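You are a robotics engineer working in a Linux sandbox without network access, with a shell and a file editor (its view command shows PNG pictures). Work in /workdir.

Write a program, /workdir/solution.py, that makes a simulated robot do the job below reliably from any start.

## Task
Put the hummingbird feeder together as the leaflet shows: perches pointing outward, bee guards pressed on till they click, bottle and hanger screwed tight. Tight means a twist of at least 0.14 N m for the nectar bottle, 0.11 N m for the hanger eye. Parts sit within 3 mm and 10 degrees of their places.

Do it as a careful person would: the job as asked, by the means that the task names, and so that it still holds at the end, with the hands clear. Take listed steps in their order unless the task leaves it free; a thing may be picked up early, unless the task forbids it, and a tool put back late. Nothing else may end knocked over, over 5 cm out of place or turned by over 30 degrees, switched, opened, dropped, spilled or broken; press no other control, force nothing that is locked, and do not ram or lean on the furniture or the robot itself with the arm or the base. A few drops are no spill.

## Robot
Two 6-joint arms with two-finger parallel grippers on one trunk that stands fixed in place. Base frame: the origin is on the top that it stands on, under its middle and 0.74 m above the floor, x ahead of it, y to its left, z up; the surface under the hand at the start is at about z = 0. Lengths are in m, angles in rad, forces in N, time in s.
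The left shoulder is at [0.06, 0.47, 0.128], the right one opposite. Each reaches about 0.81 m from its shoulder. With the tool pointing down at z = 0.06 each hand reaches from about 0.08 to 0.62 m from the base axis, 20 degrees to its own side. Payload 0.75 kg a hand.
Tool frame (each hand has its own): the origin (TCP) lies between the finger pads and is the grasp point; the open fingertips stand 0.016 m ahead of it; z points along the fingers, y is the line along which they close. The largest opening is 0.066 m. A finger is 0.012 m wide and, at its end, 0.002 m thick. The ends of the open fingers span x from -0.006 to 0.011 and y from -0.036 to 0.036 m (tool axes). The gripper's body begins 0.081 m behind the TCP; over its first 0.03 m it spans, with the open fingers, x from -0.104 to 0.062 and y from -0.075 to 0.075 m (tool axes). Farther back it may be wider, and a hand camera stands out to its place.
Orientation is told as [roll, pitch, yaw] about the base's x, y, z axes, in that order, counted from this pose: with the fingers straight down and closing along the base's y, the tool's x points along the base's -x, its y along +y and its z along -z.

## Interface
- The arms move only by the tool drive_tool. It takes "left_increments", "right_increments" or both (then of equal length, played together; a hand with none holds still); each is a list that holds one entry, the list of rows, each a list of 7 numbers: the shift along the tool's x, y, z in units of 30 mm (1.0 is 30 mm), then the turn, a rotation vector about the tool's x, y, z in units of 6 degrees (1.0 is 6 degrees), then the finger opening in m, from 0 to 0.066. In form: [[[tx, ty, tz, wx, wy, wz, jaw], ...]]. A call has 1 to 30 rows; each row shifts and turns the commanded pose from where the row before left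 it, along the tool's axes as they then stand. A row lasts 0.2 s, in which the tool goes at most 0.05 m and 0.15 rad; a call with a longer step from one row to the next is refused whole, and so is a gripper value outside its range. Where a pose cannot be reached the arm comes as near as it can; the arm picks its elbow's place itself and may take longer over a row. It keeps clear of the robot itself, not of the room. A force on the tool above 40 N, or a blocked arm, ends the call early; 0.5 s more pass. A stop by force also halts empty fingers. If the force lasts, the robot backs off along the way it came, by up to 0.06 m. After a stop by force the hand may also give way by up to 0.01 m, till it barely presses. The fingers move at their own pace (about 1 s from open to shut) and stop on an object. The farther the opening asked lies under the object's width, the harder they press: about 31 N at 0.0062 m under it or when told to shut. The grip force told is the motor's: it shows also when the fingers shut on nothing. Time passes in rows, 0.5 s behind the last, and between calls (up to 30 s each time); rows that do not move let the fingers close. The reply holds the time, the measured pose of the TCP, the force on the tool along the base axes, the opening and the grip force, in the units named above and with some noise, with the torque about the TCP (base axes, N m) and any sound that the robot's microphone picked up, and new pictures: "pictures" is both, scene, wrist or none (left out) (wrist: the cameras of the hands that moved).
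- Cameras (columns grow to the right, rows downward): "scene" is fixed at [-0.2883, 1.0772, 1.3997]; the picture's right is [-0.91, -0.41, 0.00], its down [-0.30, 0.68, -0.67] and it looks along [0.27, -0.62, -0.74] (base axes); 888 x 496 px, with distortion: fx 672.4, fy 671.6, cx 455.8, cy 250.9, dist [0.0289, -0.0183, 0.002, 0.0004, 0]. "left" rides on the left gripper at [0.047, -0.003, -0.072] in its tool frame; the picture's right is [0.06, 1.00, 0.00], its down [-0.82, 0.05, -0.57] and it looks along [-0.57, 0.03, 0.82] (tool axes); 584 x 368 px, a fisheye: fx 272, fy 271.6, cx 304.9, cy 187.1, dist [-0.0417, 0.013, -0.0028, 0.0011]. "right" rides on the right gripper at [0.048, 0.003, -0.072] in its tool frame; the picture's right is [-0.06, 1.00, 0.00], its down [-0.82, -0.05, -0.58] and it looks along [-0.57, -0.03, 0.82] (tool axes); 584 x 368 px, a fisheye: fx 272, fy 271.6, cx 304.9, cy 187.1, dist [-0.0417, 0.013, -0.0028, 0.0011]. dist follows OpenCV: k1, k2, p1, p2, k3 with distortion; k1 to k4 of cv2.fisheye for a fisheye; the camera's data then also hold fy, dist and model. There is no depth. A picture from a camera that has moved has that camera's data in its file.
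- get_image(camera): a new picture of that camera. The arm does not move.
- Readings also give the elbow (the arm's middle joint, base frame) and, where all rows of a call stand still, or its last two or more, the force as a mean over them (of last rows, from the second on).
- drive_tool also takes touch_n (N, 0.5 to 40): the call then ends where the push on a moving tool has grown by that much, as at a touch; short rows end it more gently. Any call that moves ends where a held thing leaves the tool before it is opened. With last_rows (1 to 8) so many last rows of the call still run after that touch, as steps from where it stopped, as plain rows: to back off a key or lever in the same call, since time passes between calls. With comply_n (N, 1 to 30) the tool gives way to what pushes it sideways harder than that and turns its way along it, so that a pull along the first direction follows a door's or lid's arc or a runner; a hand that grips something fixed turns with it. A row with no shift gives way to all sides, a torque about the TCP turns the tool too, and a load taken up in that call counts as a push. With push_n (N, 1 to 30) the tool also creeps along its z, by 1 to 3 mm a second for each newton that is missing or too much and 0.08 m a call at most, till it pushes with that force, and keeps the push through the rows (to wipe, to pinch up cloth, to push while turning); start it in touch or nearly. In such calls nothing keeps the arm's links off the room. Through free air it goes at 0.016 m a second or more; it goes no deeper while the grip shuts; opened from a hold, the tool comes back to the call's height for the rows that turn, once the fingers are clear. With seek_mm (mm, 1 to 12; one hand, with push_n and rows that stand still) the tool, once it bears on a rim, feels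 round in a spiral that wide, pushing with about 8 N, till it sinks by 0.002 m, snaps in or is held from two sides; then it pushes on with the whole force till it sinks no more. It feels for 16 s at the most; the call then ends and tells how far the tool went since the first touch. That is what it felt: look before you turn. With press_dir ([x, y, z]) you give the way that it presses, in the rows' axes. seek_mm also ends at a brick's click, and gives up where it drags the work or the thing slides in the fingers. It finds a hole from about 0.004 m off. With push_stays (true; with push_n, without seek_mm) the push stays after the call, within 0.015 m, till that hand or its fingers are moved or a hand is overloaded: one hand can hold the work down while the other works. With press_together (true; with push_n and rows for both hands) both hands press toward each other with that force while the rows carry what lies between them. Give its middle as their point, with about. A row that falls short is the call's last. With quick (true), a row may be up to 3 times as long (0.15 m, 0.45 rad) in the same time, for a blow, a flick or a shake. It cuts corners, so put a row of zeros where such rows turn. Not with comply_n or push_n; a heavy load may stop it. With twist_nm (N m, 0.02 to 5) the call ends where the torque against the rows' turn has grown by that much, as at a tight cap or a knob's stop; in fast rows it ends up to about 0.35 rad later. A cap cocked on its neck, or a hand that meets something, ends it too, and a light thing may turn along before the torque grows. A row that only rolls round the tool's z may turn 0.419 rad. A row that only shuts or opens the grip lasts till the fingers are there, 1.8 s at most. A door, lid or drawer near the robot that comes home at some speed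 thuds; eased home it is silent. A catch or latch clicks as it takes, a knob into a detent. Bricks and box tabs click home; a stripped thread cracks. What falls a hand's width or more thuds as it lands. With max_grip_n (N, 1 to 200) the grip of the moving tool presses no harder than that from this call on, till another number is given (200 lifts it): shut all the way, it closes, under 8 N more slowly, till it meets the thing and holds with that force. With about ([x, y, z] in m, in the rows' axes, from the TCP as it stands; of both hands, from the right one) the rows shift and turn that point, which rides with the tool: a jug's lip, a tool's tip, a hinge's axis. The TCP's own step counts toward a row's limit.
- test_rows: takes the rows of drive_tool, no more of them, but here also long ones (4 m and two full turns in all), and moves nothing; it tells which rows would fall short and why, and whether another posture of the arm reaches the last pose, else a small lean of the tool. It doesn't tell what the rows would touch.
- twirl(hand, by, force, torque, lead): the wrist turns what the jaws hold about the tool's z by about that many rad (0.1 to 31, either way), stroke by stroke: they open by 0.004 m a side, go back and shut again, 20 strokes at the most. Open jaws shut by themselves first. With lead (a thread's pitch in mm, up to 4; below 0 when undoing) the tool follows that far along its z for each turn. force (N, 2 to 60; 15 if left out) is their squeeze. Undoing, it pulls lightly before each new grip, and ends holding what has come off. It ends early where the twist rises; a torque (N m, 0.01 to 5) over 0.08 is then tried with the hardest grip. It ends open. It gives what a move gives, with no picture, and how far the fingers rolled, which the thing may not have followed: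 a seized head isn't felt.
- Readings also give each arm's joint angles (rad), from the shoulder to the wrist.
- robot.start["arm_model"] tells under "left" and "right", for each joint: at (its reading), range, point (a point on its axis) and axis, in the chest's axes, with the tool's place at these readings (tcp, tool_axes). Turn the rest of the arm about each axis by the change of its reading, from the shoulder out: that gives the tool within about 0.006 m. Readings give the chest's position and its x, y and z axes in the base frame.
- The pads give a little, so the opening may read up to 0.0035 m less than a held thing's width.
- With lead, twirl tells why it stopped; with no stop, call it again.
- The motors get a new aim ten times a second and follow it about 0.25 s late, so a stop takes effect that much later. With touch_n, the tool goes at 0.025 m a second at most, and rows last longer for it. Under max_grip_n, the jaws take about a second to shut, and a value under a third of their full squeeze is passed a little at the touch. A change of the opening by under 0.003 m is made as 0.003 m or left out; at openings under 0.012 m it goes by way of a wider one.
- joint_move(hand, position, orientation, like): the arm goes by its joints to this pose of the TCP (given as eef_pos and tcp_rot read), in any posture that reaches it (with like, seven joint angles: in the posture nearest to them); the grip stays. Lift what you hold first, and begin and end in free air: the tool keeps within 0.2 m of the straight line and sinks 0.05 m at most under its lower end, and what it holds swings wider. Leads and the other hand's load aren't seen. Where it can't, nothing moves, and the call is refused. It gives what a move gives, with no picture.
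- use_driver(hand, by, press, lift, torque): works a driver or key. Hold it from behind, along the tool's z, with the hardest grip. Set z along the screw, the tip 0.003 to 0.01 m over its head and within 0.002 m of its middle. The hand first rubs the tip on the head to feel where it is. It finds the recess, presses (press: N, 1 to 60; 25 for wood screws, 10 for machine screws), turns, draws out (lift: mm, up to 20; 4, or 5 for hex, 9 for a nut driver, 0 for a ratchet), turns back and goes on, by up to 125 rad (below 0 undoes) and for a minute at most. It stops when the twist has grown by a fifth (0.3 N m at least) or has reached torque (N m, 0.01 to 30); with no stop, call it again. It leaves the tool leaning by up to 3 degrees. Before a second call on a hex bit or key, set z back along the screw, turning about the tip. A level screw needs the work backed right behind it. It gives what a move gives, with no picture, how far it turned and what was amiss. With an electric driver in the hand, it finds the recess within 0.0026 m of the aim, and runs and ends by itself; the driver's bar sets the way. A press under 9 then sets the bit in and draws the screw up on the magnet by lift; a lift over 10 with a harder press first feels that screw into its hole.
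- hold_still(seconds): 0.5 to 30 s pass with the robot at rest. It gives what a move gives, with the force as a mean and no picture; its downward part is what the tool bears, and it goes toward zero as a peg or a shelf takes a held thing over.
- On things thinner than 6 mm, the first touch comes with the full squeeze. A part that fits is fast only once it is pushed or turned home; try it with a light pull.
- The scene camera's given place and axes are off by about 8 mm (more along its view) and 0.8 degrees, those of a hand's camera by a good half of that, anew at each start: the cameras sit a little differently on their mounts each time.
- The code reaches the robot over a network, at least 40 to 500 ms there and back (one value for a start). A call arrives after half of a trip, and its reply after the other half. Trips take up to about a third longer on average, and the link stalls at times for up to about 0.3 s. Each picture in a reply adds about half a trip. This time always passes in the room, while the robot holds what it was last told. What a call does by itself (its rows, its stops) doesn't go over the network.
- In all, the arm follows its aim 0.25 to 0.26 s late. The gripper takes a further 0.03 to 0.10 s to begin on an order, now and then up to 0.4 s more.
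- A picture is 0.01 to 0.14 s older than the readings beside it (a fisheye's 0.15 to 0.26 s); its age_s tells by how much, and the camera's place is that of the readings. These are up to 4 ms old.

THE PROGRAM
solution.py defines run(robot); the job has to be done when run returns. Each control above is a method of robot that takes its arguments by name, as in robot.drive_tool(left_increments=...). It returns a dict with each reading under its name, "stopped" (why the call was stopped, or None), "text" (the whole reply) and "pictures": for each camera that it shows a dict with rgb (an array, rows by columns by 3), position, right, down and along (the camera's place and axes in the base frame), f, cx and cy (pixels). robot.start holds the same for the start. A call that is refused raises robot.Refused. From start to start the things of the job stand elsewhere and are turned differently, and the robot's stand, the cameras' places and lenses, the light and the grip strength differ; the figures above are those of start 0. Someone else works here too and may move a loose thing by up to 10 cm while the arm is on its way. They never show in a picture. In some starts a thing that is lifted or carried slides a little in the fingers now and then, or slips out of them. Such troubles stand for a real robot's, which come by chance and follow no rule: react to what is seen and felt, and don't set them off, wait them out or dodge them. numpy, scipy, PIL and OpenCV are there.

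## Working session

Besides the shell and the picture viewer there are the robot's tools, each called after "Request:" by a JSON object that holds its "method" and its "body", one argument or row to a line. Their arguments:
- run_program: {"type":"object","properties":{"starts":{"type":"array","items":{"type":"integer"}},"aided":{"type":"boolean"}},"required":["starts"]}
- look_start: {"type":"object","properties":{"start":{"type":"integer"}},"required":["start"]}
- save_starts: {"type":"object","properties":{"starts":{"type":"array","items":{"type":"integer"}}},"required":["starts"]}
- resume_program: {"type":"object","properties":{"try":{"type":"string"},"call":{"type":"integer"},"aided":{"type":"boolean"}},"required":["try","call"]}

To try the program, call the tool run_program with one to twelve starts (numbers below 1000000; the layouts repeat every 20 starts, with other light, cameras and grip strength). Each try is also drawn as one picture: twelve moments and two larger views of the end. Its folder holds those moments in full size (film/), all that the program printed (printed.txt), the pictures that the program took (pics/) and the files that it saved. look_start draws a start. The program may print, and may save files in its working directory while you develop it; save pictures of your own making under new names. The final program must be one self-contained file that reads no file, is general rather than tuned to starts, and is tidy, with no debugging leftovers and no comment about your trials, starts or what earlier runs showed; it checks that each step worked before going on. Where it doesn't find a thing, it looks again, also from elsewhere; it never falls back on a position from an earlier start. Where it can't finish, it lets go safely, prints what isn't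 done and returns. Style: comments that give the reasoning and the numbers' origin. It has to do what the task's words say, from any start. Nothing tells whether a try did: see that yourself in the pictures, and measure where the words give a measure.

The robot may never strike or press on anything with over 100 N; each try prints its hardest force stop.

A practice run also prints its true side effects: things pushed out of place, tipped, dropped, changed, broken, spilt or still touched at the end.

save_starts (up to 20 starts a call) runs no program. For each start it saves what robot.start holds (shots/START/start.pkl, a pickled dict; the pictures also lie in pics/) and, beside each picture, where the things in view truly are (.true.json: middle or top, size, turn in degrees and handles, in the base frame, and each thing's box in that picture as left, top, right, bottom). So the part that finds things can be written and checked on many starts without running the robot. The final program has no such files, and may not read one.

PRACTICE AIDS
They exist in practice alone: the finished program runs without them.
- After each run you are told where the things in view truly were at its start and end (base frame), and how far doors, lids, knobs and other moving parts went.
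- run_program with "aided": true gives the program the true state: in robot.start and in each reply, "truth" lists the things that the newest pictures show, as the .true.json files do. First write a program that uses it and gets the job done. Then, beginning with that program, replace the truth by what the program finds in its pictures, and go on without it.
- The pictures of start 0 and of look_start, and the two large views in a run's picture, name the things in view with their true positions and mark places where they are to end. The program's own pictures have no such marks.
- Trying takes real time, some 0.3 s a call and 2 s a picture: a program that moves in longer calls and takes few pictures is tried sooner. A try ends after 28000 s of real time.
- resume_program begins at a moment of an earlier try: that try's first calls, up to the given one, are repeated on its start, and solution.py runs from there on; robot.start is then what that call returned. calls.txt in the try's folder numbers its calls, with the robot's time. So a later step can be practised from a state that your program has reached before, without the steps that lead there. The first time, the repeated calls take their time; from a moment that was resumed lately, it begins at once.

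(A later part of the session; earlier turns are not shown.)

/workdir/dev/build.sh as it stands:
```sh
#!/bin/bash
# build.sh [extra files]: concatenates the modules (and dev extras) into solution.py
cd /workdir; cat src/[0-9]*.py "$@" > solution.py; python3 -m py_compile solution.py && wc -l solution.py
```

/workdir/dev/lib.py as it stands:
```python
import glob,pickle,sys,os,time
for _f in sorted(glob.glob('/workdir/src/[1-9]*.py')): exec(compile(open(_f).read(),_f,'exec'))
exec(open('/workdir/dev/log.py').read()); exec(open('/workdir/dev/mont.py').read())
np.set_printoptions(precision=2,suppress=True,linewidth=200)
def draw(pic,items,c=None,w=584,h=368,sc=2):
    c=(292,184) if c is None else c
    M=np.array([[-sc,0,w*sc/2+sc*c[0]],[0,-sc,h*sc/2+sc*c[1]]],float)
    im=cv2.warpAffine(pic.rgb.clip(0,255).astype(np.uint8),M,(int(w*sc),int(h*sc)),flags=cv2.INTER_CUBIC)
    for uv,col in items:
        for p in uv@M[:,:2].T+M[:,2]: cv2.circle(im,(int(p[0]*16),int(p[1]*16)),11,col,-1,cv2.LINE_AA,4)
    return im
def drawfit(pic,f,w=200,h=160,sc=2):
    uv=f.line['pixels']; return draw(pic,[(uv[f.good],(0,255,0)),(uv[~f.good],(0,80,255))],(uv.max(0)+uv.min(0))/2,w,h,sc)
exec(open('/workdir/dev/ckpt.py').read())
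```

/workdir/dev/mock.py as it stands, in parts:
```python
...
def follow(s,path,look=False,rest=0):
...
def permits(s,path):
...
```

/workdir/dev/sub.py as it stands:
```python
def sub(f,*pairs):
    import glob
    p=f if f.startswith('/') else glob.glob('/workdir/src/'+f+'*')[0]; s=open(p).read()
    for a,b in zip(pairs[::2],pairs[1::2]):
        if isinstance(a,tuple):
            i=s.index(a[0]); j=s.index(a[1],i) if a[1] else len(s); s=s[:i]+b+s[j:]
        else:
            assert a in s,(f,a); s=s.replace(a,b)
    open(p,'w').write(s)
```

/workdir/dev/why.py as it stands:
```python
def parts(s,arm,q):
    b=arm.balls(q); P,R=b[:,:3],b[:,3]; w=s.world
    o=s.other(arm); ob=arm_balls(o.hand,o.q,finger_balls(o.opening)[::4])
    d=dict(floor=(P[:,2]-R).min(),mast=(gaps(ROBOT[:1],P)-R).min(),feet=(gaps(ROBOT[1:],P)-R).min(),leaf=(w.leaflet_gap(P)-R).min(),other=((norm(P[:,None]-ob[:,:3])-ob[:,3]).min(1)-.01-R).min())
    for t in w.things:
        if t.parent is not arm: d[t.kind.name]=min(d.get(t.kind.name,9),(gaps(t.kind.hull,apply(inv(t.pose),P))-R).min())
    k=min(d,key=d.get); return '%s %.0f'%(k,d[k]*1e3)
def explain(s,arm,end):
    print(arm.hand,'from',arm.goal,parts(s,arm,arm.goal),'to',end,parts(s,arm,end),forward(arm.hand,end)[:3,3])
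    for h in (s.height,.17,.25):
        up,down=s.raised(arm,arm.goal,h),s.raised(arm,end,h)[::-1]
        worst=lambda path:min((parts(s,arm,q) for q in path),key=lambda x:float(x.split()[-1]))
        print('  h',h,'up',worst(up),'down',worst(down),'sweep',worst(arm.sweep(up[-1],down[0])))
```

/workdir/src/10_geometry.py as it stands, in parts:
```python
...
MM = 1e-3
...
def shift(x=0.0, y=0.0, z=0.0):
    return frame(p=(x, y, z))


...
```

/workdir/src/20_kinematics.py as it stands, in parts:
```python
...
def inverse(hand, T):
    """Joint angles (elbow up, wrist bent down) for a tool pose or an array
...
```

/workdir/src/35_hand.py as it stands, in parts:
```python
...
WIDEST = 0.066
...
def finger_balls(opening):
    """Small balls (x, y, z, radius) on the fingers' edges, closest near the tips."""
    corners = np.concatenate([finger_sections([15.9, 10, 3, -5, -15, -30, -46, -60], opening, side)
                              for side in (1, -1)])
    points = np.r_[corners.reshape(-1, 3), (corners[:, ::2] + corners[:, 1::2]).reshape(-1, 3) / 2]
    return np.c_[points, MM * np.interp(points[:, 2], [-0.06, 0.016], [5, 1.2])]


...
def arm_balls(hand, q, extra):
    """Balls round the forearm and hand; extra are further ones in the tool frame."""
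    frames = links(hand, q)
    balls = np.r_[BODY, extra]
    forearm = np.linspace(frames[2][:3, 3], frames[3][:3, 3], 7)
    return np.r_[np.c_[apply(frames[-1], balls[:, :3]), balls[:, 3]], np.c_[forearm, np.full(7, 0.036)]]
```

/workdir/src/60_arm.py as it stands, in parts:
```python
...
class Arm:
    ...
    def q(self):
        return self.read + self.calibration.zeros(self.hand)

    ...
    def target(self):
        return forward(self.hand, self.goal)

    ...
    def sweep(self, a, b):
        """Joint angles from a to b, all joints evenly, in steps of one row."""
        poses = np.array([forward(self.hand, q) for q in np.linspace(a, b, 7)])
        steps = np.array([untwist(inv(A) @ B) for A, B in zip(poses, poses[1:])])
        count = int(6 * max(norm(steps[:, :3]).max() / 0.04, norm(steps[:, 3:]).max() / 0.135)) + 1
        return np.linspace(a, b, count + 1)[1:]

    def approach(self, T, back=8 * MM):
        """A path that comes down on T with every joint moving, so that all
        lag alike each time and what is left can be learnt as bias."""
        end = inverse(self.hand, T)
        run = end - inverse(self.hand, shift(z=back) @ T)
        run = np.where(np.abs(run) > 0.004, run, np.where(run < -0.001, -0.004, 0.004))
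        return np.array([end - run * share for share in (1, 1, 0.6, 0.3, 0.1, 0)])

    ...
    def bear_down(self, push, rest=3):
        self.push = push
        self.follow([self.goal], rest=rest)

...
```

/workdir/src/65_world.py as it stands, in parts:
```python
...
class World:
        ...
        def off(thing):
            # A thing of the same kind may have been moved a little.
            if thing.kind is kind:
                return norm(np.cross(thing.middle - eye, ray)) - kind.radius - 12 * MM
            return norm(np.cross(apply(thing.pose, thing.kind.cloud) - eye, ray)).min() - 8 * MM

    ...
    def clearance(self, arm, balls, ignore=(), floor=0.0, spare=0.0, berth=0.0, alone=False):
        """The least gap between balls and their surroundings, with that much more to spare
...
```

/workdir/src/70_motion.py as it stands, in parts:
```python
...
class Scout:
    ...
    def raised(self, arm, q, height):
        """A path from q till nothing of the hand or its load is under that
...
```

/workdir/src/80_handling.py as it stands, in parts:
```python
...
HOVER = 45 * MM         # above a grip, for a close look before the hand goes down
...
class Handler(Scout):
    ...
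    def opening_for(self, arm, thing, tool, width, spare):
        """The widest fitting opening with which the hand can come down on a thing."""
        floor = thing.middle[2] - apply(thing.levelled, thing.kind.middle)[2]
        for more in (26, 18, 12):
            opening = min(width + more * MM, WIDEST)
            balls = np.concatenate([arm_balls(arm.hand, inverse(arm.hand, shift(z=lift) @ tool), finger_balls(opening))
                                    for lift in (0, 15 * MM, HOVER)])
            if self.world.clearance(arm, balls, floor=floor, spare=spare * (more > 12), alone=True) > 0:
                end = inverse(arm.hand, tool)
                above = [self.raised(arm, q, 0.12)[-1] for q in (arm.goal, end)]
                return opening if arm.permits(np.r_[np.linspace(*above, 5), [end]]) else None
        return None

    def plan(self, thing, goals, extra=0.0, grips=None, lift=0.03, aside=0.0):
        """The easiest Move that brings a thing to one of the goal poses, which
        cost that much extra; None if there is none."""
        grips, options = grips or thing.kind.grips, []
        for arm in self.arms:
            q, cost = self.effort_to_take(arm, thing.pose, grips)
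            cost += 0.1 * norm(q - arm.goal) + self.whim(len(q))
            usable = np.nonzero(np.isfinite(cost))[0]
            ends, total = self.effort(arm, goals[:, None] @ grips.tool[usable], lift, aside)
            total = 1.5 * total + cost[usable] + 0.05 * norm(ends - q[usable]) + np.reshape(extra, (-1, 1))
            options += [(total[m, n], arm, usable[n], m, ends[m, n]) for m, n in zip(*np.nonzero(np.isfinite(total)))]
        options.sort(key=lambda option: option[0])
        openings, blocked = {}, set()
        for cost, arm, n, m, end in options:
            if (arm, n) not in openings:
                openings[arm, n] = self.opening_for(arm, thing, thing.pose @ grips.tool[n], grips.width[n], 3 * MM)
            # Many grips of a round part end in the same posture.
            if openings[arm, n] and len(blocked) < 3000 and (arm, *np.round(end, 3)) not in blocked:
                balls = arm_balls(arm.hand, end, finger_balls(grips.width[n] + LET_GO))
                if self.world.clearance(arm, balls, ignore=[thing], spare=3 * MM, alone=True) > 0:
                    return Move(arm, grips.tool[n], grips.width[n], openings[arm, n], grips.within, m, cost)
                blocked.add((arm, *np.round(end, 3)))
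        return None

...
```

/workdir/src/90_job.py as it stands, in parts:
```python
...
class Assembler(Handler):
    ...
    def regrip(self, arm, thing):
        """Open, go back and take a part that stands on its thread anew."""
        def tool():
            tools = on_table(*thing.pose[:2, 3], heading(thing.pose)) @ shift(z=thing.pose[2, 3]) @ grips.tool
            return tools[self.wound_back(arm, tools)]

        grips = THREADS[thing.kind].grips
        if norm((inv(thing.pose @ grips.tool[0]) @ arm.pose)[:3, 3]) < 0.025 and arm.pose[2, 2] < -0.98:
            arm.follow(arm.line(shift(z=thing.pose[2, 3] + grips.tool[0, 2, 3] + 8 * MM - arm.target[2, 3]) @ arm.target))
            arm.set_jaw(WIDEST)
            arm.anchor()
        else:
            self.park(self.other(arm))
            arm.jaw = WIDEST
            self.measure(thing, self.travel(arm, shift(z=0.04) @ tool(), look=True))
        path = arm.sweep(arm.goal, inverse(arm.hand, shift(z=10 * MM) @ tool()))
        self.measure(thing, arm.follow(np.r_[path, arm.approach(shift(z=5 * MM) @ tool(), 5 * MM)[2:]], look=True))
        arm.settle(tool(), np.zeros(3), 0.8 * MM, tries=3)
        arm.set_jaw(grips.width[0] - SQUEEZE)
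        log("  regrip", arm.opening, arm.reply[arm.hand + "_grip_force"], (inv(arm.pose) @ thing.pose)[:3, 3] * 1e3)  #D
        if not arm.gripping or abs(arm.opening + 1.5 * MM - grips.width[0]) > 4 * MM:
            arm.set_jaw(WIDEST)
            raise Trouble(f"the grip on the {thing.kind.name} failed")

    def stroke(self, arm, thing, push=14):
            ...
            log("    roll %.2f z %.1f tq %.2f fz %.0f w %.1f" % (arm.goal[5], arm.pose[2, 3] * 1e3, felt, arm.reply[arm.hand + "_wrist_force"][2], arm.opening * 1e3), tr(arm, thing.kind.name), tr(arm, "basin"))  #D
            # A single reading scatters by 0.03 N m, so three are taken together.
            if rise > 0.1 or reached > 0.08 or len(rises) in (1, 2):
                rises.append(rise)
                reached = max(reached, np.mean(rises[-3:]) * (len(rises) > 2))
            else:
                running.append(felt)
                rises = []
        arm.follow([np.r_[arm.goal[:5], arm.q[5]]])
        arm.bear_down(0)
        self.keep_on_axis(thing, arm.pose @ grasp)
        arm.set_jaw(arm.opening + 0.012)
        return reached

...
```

```bash
cd /workdir && python3 - <<'EOF'
exec(open('/workdir/dev/sub.py').read())
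sub('80', ('        for more in (26, 18, 12):', '    def plan('), '''        descent = inverse(arm.hand, np.array([shift(z=lift) @ tool for lift in np.linspace(HOVER, 0, 4)]))
        for more in (26, 18, 12):
            opening = min(width + more * MM, WIDEST)
            balls = np.concatenate([arm_balls(arm.hand, q, finger_balls(opening)) for q in descent])
            if self.world.clearance(arm, balls, floor=floor, spare=spare * (more > 12), alone=True) > 0:
                above = [self.raised(arm, q, 0.12)[-1] for q in (arm.goal, descent[-1])]
                return opening if arm.permits(np.r_[np.linspace(*above, 5), descent]) else None
        return None

''')
sub('90', '''        arm.follow([np.r_[arm.goal[:5], arm.q[5]]])
        arm.bear_down(0)
''', '''        # With any strain left in the arm, the feeder would jump as the push comes off.
        arm.follow([arm.q])
        arm.bear_down(0)
''',
"grips.tool[0, 2, 3] + 8 * MM - arm.target[2, 3])", "grips.tool[0, 2, 3] + 20 * MM - arm.target[2, 3])",
"        path = arm.sweep(arm.goal, inverse(arm.hand, shift(z=10 * MM) @ tool()))", "        # The fingers reach 13 mm down the cap, and must not brush it on their way back.\n        path = arm.sweep(arm.goal, inverse(arm.hand, shift(z=20 * MM) @ tool()))",
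"arm.approach(shift(z=5 * MM) @ tool(), 5 * MM)[2:]", "arm.approach(shift(z=15 * MM) @ tool(), 5 * MM)[2:]")
EOF
dev/build.sh dev/log.py dev/ckpt.py; cat dev/mm.sh; sed -n 1,200p dev/mock.py
```

```text
2463 solution.py
#!/bin/bash
# mm.sh from to : mock on two cores
cd /workdir; export OMP_NUM_THREADS=1 OPENBLAS_NUM_THREADS=1
timeout 570 python3 dev/mock.py $(seq $1 2 $2) > /tmp/m1 2>&1 &
timeout 570 python3 dev/mock.py $(seq $(($1+1)) 2 $2) > /tmp/m2 2>&1; wait
cat /tmp/m1 /tmp/m2 | sort -n > /tmp/m; echo "clean: $(grep -c '^[0-9]*: ok' /tmp/m) of $(wc -l < /tmp/m)"; grep -v '^[0-9]*: ok' /tmp/m | sed "s/['()]//g" | cut -c1-200
# planning-level mock: perfect arms, perfect sight. usage: mock.py seeds...   (seed<20: that layout; else mixed layouts with a mover)
exec(open('/workdir/dev/lib.py').read())
import json, traceback
exec(open('/workdir/dev/why.py').read())
LOG=open(os.devnull,'w')
def snap(*a,**k): return 0
def save(*a,**k): pass
def dump(*a,**k): pass
View.traced=lambda *a:1.
def tr(*a): return ''
def truth_of(*a): return ''
NAMES={'feeder basin':BASIN,'feeder flower':FLOWER,'feeder perch':PERCH,'ant moat':MOAT,'bee guard':GUARD,'nectar bottle':BOTTLE,'hanger eye':EYE}
def layout(n):
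    T={}
    for f in glob.glob(f'/workdir/shots/{n}/pics/*.true.json'):
        d=json.load(open(f))
        for t in (d if isinstance(d,list) else d['things']): T[(t['name'],tuple(t['centre']))]=t
    return [(NAMES[t['name']],np.array(t['centre'][:2]),(t['yaw']+{'nectar bottle':96,'hanger eye':-90}.get(t['name'],0))*DEG) for t in T.values()]
def pose_of(kind,xy,yaw):
    rest=kind.rests[0]; return on_table(*xy,yaw)@frame(p=-apply(rest,kind.middle)*[1,1,0])@rest
def apart(kind,P,things,gap=0.025):
    a=apply(P,kind.cloud[::8])[:,:2]
    return gaps(ROBOT,np.c_[a,np.full(len(a),.005)]).min()>-0.005 and all(norm(a[:,None]-apply(t.pose,t.kind.cloud[::8])[:,:2]).min()>gap and norm(apply(P,kind.middle)[:2]-t.middle[:2])>0.04+0.06*(BASIN in (kind,t.kind)) for t in things)
class Refused(Exception): pass
class Fake:
    Refused=Refused
    def __init__(s,n):
        s.start=pickle.load(open(f'/workdir/shots/{n%20}/start.pkl','rb')); s.t=0; s.state={k:v for k,v in s.start.items() if k.startswith(HANDS)}
    def reply(s): return dict(s.state,time_s=s.t,stopped=None,text='',pictures=dict(left=None,right=None))
PIC=None
class FFit:
    def __init__(s,P): s.place,s.share,s.inner,s.count,s.pose=P,1.,1.,100,P
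def v_init(s,arm,data): s.hand,s.calibration,s.picture,s.read,s.fingers,s.opening=arm.hand,arm.calibration,PIC,arm.read,fingers_mesh(arm.opening),arm.opening
View.__init__=v_init
View.fit=lambda s,kind,guess,*a,**k: FFit(guess)
View.locate=lambda s,*a,**k: FFit(TRUE[0].pose)
Arm.command_for=lambda s,q,w=0:q
def follow(s,path,look=False,rest=0):
    if np.isnan(path).any(): raise Trouble(f"the {s.hand} arm cannot reach there")
    R=s.robot; w=S.world
    for q in path:
        s.goal=q
        if len(path)>1 and S.surveyed:
            g=w.clearance(s,arm_balls(s.hand,q,np.zeros((0,4))))
            if g<WORST[0]: WORST[:]=[g,traceback.extract_stack()[-2].name+'/'+STEP[0]+' '+s.hand+' '+parts(S,s,q)+' '+str(q)+str(forward(s.hand,q)[:3,3])]
    R.t+=0.2*(len(path)+max(rest,5*look))+0.8
    op=s.opening; g=0
    if s.jaw<op-2*MM and rest==2 and not len(path) and traceback.extract_stack()[-3].name in ('take','regrip'): op=(s.jaw or -3.9*MM)+SQUEEZE-1.5*MM; g=30
    elif s.gripping and s.jaw<op: g=30
    else: op=s.jaw
    R.state.update({s.hand+'_joint angles':np.insert(s.goal,2,0),s.hand+'_opening':op,s.hand+'_grip_force':g})
    s.note(R.reply())
    return View(s,None) if look else None
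Arm.follow=follow
def anchor(s): s.robot.t+=1
Arm.anchor=anchor
ASKED=[0,0]
def permits(s,path):
    balls=np.concatenate([s.balls(q,WIDEST) for q in path])
    if (gaps(ROBOT[1:],balls[:,:3])-balls[:,3]).min()>0.045: return True
    ASKED[0]+=1; s.robot.t+=.4
    balls=np.concatenate([arm_balls(s.hand,q,finger_balls(WIDEST))[:-7] for q in path])
    cyl=np.array([(SHOULDER[h][0]+.0114,SHOULDER[h][1],.0786,-1,.0524) for h in HANDS])
    ok=(gaps(cyl,balls[:,:3])-.0308-balls[:,3]).min()>0
    ASKED[1]+=not ok
    return ok
Arm.permits=permits
def update(w,view):
    d=norm(CELLS-view.camera[:3,3]); w.seen|=view.sees(CELLS.reshape(-1,3)).reshape(d.shape)&(d<0.36)
    if not w.things: w.things=list(TRUE); w.basin=TRUE[0]; w.leaflet=np.array([[LEAF[1]-.21,LEAF[1]+.21],[LEAF[0]]*2])
    if MOVER and S.surveyed and traceback.extract_stack()[-2].name=='take' and RNG.random()<0.12:
        t=min([t for t in w.things if t.parent is None and t.kind is not BLOCK],key=lambda t:norm(t.middle-view.tool[:3,3]))
        for _ in range(20):
            a=RNG.random()*7; P=frame(p=t.middle+RNG.uniform(.04,.1)*np.r_[np.cos(a),np.sin(a),0])@turn('z',RNG.normal()*.5)@frame(p=-t.middle)@t.pose
            m=apply(P,t.kind.middle)
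            if apart(t.kind,P,[o for o in w.things if o is not t]) and 0.05<m[0]<0.68 and abs(m[1])<0.58 and min(norm(m[:2]-SHOULDER[h][:2]) for h in HANDS)<.72 and w.leaflet_gap(apply(P,t.kind.cloud)).min()>.01 and not (t.kind is BASIN and w.mounted(FLOWER)): t.local=P; break
    for t in w.things: t.view=view
World.update=update
Scout.spot_basin=lambda s,view:(TRUE[0].middle,(1,1))
def cal_add(c,hand,read,fit): c.places=[np.r_[TRUE[0].pose[:2,3],heading(TRUE[0].pose)]]
Calibration.add=cal_add
Assembler.measure=lambda s,t,v:True
Assembler.seated=lambda s,*a:True
World.colouring=lambda *a:1.
def ph(s,arm,p): arm.clicks+=RNG.random()<0.6
Assembler.press_home=ph
_stroke=Assembler.stroke
def stroke(s,arm,thing,*a,**k):
    _stroke(s,arm,thing,*a,**k); th=THREADS[thing.kind]
    thing.local=shift(z=max(th.home-thing.local[2,3],-th.pitch*1.5))@thing.local
    return 1.0*(thing.local[2,3]<th.home+1e-4)
Assembler.stroke=stroke
COUNT=collections.Counter(); STEP=['']
def log(*a,end=''):
    if a[0]=='STEP': STEP[0]=a[1]
    if a[0]=='hover': COSTS.append(float(a[3][5:]))
    if a[0]=='  put': COUNT[STEP[0]]+=1
    if a[0]=='TROUBLE' and not isinstance(a[1],Trouble): print(a[1])
    if VERB: print(*a)
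VERB=os.environ.get('V')
def setup(n):
    global RNG,TRUE,MOVER,LEAF,PIC,S,WORST,COSTS
    RNG=np.random.default_rng(n); MOVER=n>=20; TRUE=[]; WORST=[9,'']; COSTS=[]; COUNT.clear(); TROUBLES.clear(); ASKED[:]=0,0
    order=lambda L:sorted(L,key=lambda t:KINDS.index(t[0]))
    for k,(kind,xy,yaw) in enumerate(order(layout(n%20))):
        for _ in range(300):
            if n>=20: kind,xy,yaw=order(layout(RNG.integers(20)))[k]; xy=xy+RNG.normal(size=2)*.01; yaw=RNG.random()*7
            P=pose_of(kind,xy,yaw)
            if n<20 or apart(kind,P,TRUE): break
        TRUE.append(Thing(kind,P))
    for _ in range(300):
        P=on_table(RNG.uniform(.27,.34),RNG.uniform(-.5,-.28),0)
        if apart(BLOCK,P,TRUE): TRUE.append(Thing(BLOCK,P)); break
    xmax=max(apply(t.pose,t.kind.cloud)[:,0].max() for t in TRUE if -.36<t.middle[1]<.36)
    LEAF=(max(RNG.uniform(.57,.62),xmax+.025),RNG.uniform(-.09,.09))
    R=Fake(n); PIC=Picture(R.start['pictures']['left']); S=Assembler(R); return S
def go(n):
    t0=time.time(); S=setup(n); print(n,end=': ')
    try: S.work()
    except Exception as e: print('GIVE UP',STEP[0],end=' ')
    S.withdraw()
    print(S.undone() or 'ok','sim %d cpu %d'%(S.robot.t,time.time()-t0),'puts',{k[4:]:v for k,v in COUNT.items()},'maxcost %.0f'%max(COSTS+[0]),'asked',ASKED,'body gap %.0f %s'%(WORST[0]*1e3,WORST[1]) if WORST[0]<0.002 else '',flush=True)
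if __name__=='__main__':
    for n in sys.argv[1:]: go(int(n))
```

```bash
cd /workdir && ls dev src && cat dev/mock.py && cat dev/mm.sh && cat dev/build.sh && cat dev/check.py
```

```text
dev:
ba.py
build.sh
bundle.py
check.py
ckpt.py
dbg.py
e1.py
e2.py
e3.py
e4.py
endstate.py
geo_basin.py
kin.py
lib.py
lineup.py
log.py
mm.sh
mock.py
mont.py
near.pkl
p1.py
p2.py
p3.py
p4.py
p5.py
parts0.py
perches.py
sm.py
sol_029.py
story.py
sub.py
t1.py
t10.py
t11.py
t12.py
t13.py
t14.py
t15.py
t16.py
t17.py
t18.py
t19.py
t2.py
t20.py
t21.py
t22.py
t23.py
t24.py
t25.py
t26.py
t27.py
t3.py
t4.py
t5.py
t6.py
t7.py
t8.py
t9.py
views.py
vis0.py
why.py
x0.py
x1.py
x2.py
x3.py
x4.py
x5.py

src:
10_geometry.py
20_kinematics.py
30_vision.py
35_hand.py
40_models.py
50_calibration.py
55_view.py
60_arm.py
65_world.py
70_motion.py
80_handling.py
90_job.py
# planning-level mock: perfect arms, perfect sight. usage: mock.py seeds...   (seed<20: that layout; else mixed layouts with a mover)
exec(open('/workdir/dev/lib.py').read())
import json, traceback
exec(open('/workdir/dev/why.py').read())
LOG=open(os.devnull,'w')
def snap(*a,**k): return 0
def save(*a,**k): pass
def dump(*a,**k): pass
View.traced=lambda *a:1.
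def tr(*a): return ''
def truth_of(*a): return ''
NAMES={'feeder basin':BASIN,'feeder flower':FLOWER,'feeder perch':PERCH,'ant moat':MOAT,'bee guard':GUARD,'nectar bottle':BOTTLE,'hanger eye':EYE}
def layout(n):
    T={}
    for f in glob.glob(f'/workdir/shots/{n}/pics/*.true.json'):
        d=json.load(open(f))
        for t in (d if isinstance(d,list) else d['things']): T[(t['name'],tuple(t['centre']))]=t
    return [(NAMES[t['name']],np.array(t['centre'][:2]),(t['yaw']+{'nectar bottle':96,'hanger eye':-90}.get(t['name'],0))*DEG) for t in T.values()]
def pose_of(kind,xy,yaw):
    rest=kind.rests[0]; return on_table(*xy,yaw)@frame(p=-apply(rest,kind.middle)*[1,1,0])@rest
def apart(kind,P,things,gap=0.025):
    a=apply(P,kind.cloud[::8])[:,:2]
    return gaps(ROBOT,np.c_[a,np.full(len(a),.005)]).min()>-0.005 and all(norm(a[:,None]-apply(t.pose,t.kind.cloud[::8])[:,:2]).min()>gap and norm(apply(P,kind.middle)[:2]-t.middle[:2])>0.04+0.06*(BASIN in (kind,t.kind)) for t in things)
class Refused(Exception): pass
class Fake:
    Refused=Refused
    def __init__(s,n):
        s.start=pickle.load(open(f'/workdir/shots/{n%20}/start.pkl','rb')); s.t=0; s.state={k:v for k,v in s.start.items() if k.startswith(HANDS)}
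    def reply(s): return dict(s.state,time_s=s.t,stopped=None,text='',pictures=dict(left=None,right=None))
PIC=None
class FFit:
    def __init__(s,P): s.place,s.share,s.inner,s.count,s.pose=P,1.,1.,100,P
def v_init(s,arm,data): s.hand,s.calibration,s.picture,s.read,s.fingers,s.opening=arm.hand,arm.calibration,PIC,arm.read,fingers_mesh(arm.opening),arm.opening
View.__init__=v_init
View.fit=lambda s,kind,guess,*a,**k: FFit(guess)
View.locate=lambda s,*a,**k: FFit(TRUE[0].pose)
Arm.command_for=lambda s,q,w=0:q
def follow(s,path,look=False,rest=0):
    if np.isnan(path).any(): raise Trouble(f"the {s.hand} arm cannot reach there")
    R=s.robot; w=S.world
    for q in path:
        s.goal=q
        if len(path)>1 and S.surveyed:
            g=w.clearance(s,arm_balls(s.hand,q,np.zeros((0,4))))
            if g<WORST[0]: WORST[:]=[g,traceback.extract_stack()[-2].name+'/'+STEP[0]+' '+s.hand+' '+parts(S,s,q)+' '+str(q)+str(forward(s.hand,q)[:3,3])]
    R.t+=0.2*(len(path)+max(rest,5*look))+0.8
    op=s.opening; g=0
    if s.jaw<op-2*MM and rest==2 and not len(path) and traceback.extract_stack()[-3].name in ('take','regrip'): op=(s.jaw or -3.9*MM)+SQUEEZE-1.5*MM; g=30
    elif s.gripping and s.jaw<op: g=30
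    else: op=s.jaw
    R.state.update({s.hand+'_joint angles':np.insert(s.goal,2,0),s.hand+'_opening':op,s.hand+'_grip_force':g})
    s.note(R.reply())
    return View(s,None) if look else None
Arm.follow=follow
def anchor(s): s.robot.t+=1
Arm.anchor=anchor
ASKED=[0,0]
def permits(s,path):
    balls=np.concatenate([s.balls(q,WIDEST) for q in path])
    if (gaps(ROBOT[1:],balls[:,:3])-balls[:,3]).min()>0.045: return True
    ASKED[0]+=1; s.robot.t+=.4
    balls=np.concatenate([arm_balls(s.hand,q,finger_balls(WIDEST))[:-7] for q in path])
    cyl=np.array([(SHOULDER[h][0]+.0114,SHOULDER[h][1],.0786,-1,.0524) for h in HANDS])
    ok=(gaps(cyl,balls[:,:3])-.0308-balls[:,3]).min()>0
    ASKED[1]+=not ok
    return ok
Arm.permits=permits
def update(w,view):
    d=norm(CELLS-view.camera[:3,3]); w.seen|=view.sees(CELLS.reshape(-1,3)).reshape(d.shape)&(d<0.36)
    if not w.things: w.things=list(TRUE); w.basin=TRUE[0]; w.leaflet=np.array([[LEAF[1]-.21,LEAF[1]+.21],[LEAF[0]]*2])
    if MOVER and S.surveyed and traceback.extract_stack()[-2].name=='take' and RNG.random()<0.12:
        t=min([t for t in w.things if t.parent is None and t.kind is not BLOCK],key=lambda t:norm(t.middle-view.tool[:3,3]))
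        for _ in range(20):
            a=RNG.random()*7; P=frame(p=t.middle+RNG.uniform(.04,.1)*np.r_[np.cos(a),np.sin(a),0])@turn('z',RNG.normal()*.5)@frame(p=-t.middle)@t.pose
            m=apply(P,t.kind.middle)
            if apart(t.kind,P,[o for o in w.things if o is not t]) and 0.05<m[0]<0.68 and abs(m[1])<0.58 and min(norm(m[:2]-SHOULDER[h][:2]) for h in HANDS)<.72 and w.leaflet_gap(apply(P,t.kind.cloud)).min()>.01 and not (t.kind is BASIN and w.mounted(FLOWER)): t.local=P; break
    for t in w.things: t.view=view
World.update=update
Scout.spot_basin=lambda s,view:(TRUE[0].middle,(1,1))
def cal_add(c,hand,read,fit): c.places=[np.r_[TRUE[0].pose[:2,3],heading(TRUE[0].pose)]]
Calibration.add=cal_add
Assembler.measure=lambda s,t,v:True
Assembler.seated=lambda s,*a:True
World.colouring=lambda *a:1.
def ph(s,arm,p): arm.clicks+=RNG.random()<0.6
Assembler.press_home=ph
_stroke=Assembler.stroke
def stroke(s,arm,thing,*a,**k):
    _stroke(s,arm,thing,*a,**k); th=THREADS[thing.kind]
    thing.local=shift(z=max(th.home-thing.local[2,3],-th.pitch*1.5))@thing.local
    return 1.0*(thing.local[2,3]<th.home+1e-4)
Assembler.stroke=stroke
COUNT=collections.Counter(); STEP=['']
def log(*a,end=''):
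    if a[0]=='STEP': STEP[0]=a[1]
    if a[0]=='hover': COSTS.append(float(a[3][5:]))
    if a[0]=='  put': COUNT[STEP[0]]+=1
    if a[0]=='TROUBLE' and not isinstance(a[1],Trouble): print(a[1])
    if VERB: print(*a)
VERB=os.environ.get('V')
def setup(n):
    global RNG,TRUE,MOVER,LEAF,PIC,S,WORST,COSTS
    RNG=np.random.default_rng(n); MOVER=n>=20; TRUE=[]; WORST=[9,'']; COSTS=[]; COUNT.clear(); TROUBLES.clear(); ASKED[:]=0,0
    order=lambda L:sorted(L,key=lambda t:KINDS.index(t[0]))
    for k,(kind,xy,yaw) in enumerate(order(layout(n%20))):
        for _ in range(300):
            if n>=20: kind,xy,yaw=order(layout(RNG.integers(20)))[k]; xy=xy+RNG.normal(size=2)*.01; yaw=RNG.random()*7
            P=pose_of(kind,xy,yaw)
            if n<20 or apart(kind,P,TRUE): break
        TRUE.append(Thing(kind,P))
    for _ in range(300):
        P=on_table(RNG.uniform(.27,.34),RNG.uniform(-.5,-.28),0)
        if apart(BLOCK,P,TRUE): TRUE.append(Thing(BLOCK,P)); break
    xmax=max(apply(t.pose,t.kind.cloud)[:,0].max() for t in TRUE if -.36<t.middle[1]<.36)
    LEAF=(max(RNG.uniform(.57,.62),xmax+.025),RNG.uniform(-.09,.09))
    R=Fake(n); PIC=Picture(R.start['pictures']['left']); S=Assembler(R); return S
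def go(n):
    t0=time.time(); S=setup(n); print(n,end=': ')
    try: S.work()
    except Exception as e: print('GIVE UP',STEP[0],end=' ')
    S.withdraw()
    print(S.undone() or 'ok','sim %d cpu %d'%(S.robot.t,time.time()-t0),'puts',{k[4:]:v for k,v in COUNT.items()},'maxcost %.0f'%max(COSTS+[0]),'asked',ASKED,'body gap %.0f %s'%(WORST[0]*1e3,WORST[1]) if WORST[0]<0.002 else '',flush=True)
if __name__=='__main__':
    for n in sys.argv[1:]: go(int(n))
#!/bin/bash
# mm.sh from to : mock on two cores
cd /workdir; export OMP_NUM_THREADS=1 OPENBLAS_NUM_THREADS=1
timeout 570 python3 dev/mock.py $(seq $1 2 $2) > /tmp/m1 2>&1 &
timeout 570 python3 dev/mock.py $(seq $(($1+1)) 2 $2) > /tmp/m2 2>&1; wait
cat /tmp/m1 /tmp/m2 | sort -n > /tmp/m; echo "clean: $(grep -c '^[0-9]*: ok' /tmp/m) of $(wc -l < /tmp/m)"; grep -v '^[0-9]*: ok' /tmp/m | sed "s/['()]//g" | cut -c1-200
#!/bin/bash
# build.sh [extra files]: concatenates the modules (and dev extras) into solution.py
cd /workdir; cat src/[0-9]*.py "$@" > solution.py; python3 -m py_compile solution.py && wc -l solution.py
import ast,builtins,sys,symtable
src=open(sys.argv[1] if len(sys.argv)>1 else '/workdir/solution.py').read(); t=ast.parse(src)
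top=symtable.symtable(src,'s','exec'); defined={s.get_name() for s in top.get_symbols() if s.is_assigned() or s.is_imported() or s.is_namespace()}|set(dir(builtins))
used=set()
def walk(tb):
    for s in tb.get_symbols():
        if s.is_referenced() and s.is_global():
            used.add(s.get_name())
            if s.get_name() not in defined: print('undefined',s.get_name(),'in',tb.get_name())
        if tb.get_type()=='function' and s.is_local() and s.is_assigned() and not s.is_referenced() and s.get_name()!='_' and not any(s.get_name() in c.get_identifiers() for c in tb.get_children()): print('unused local',s.get_name(),tb.get_name())
    for c in tb.get_children(): walk(c)
walk(top)
print('unused globals',sorted(defined-used-set(dir(builtins))))
st={n.attr for n in ast.walk(t) if isinstance(n,ast.Attribute) and isinstance(n.ctx,ast.Store)}|{n.name for n in ast.walk(t) if isinstance(n,ast.FunctionDef)}|{x.id for c in ast.walk(t) if isinstance(c,ast.ClassDef) for b in c.body if isinstance(b,ast.Assign) for x in b.targets}
ld={n.attr for n in ast.walk(t) if isinstance(n,ast.Attribute) and isinstance(n.ctx,ast.Load)}
import numpy as np
known=set(dir(np))|set(dir(np.ndarray))|set(dir(list))|set(dir(dict))|set(dir(str))|set(dir(set))
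print('unknown attrs',sorted(ld-st-known))
meth={n.name for c in ast.walk(t) if isinstance(c,ast.ClassDef) for n in c.body if isinstance(n,ast.FunctionDef)}
print('unused methods',sorted(meth-ld))
```

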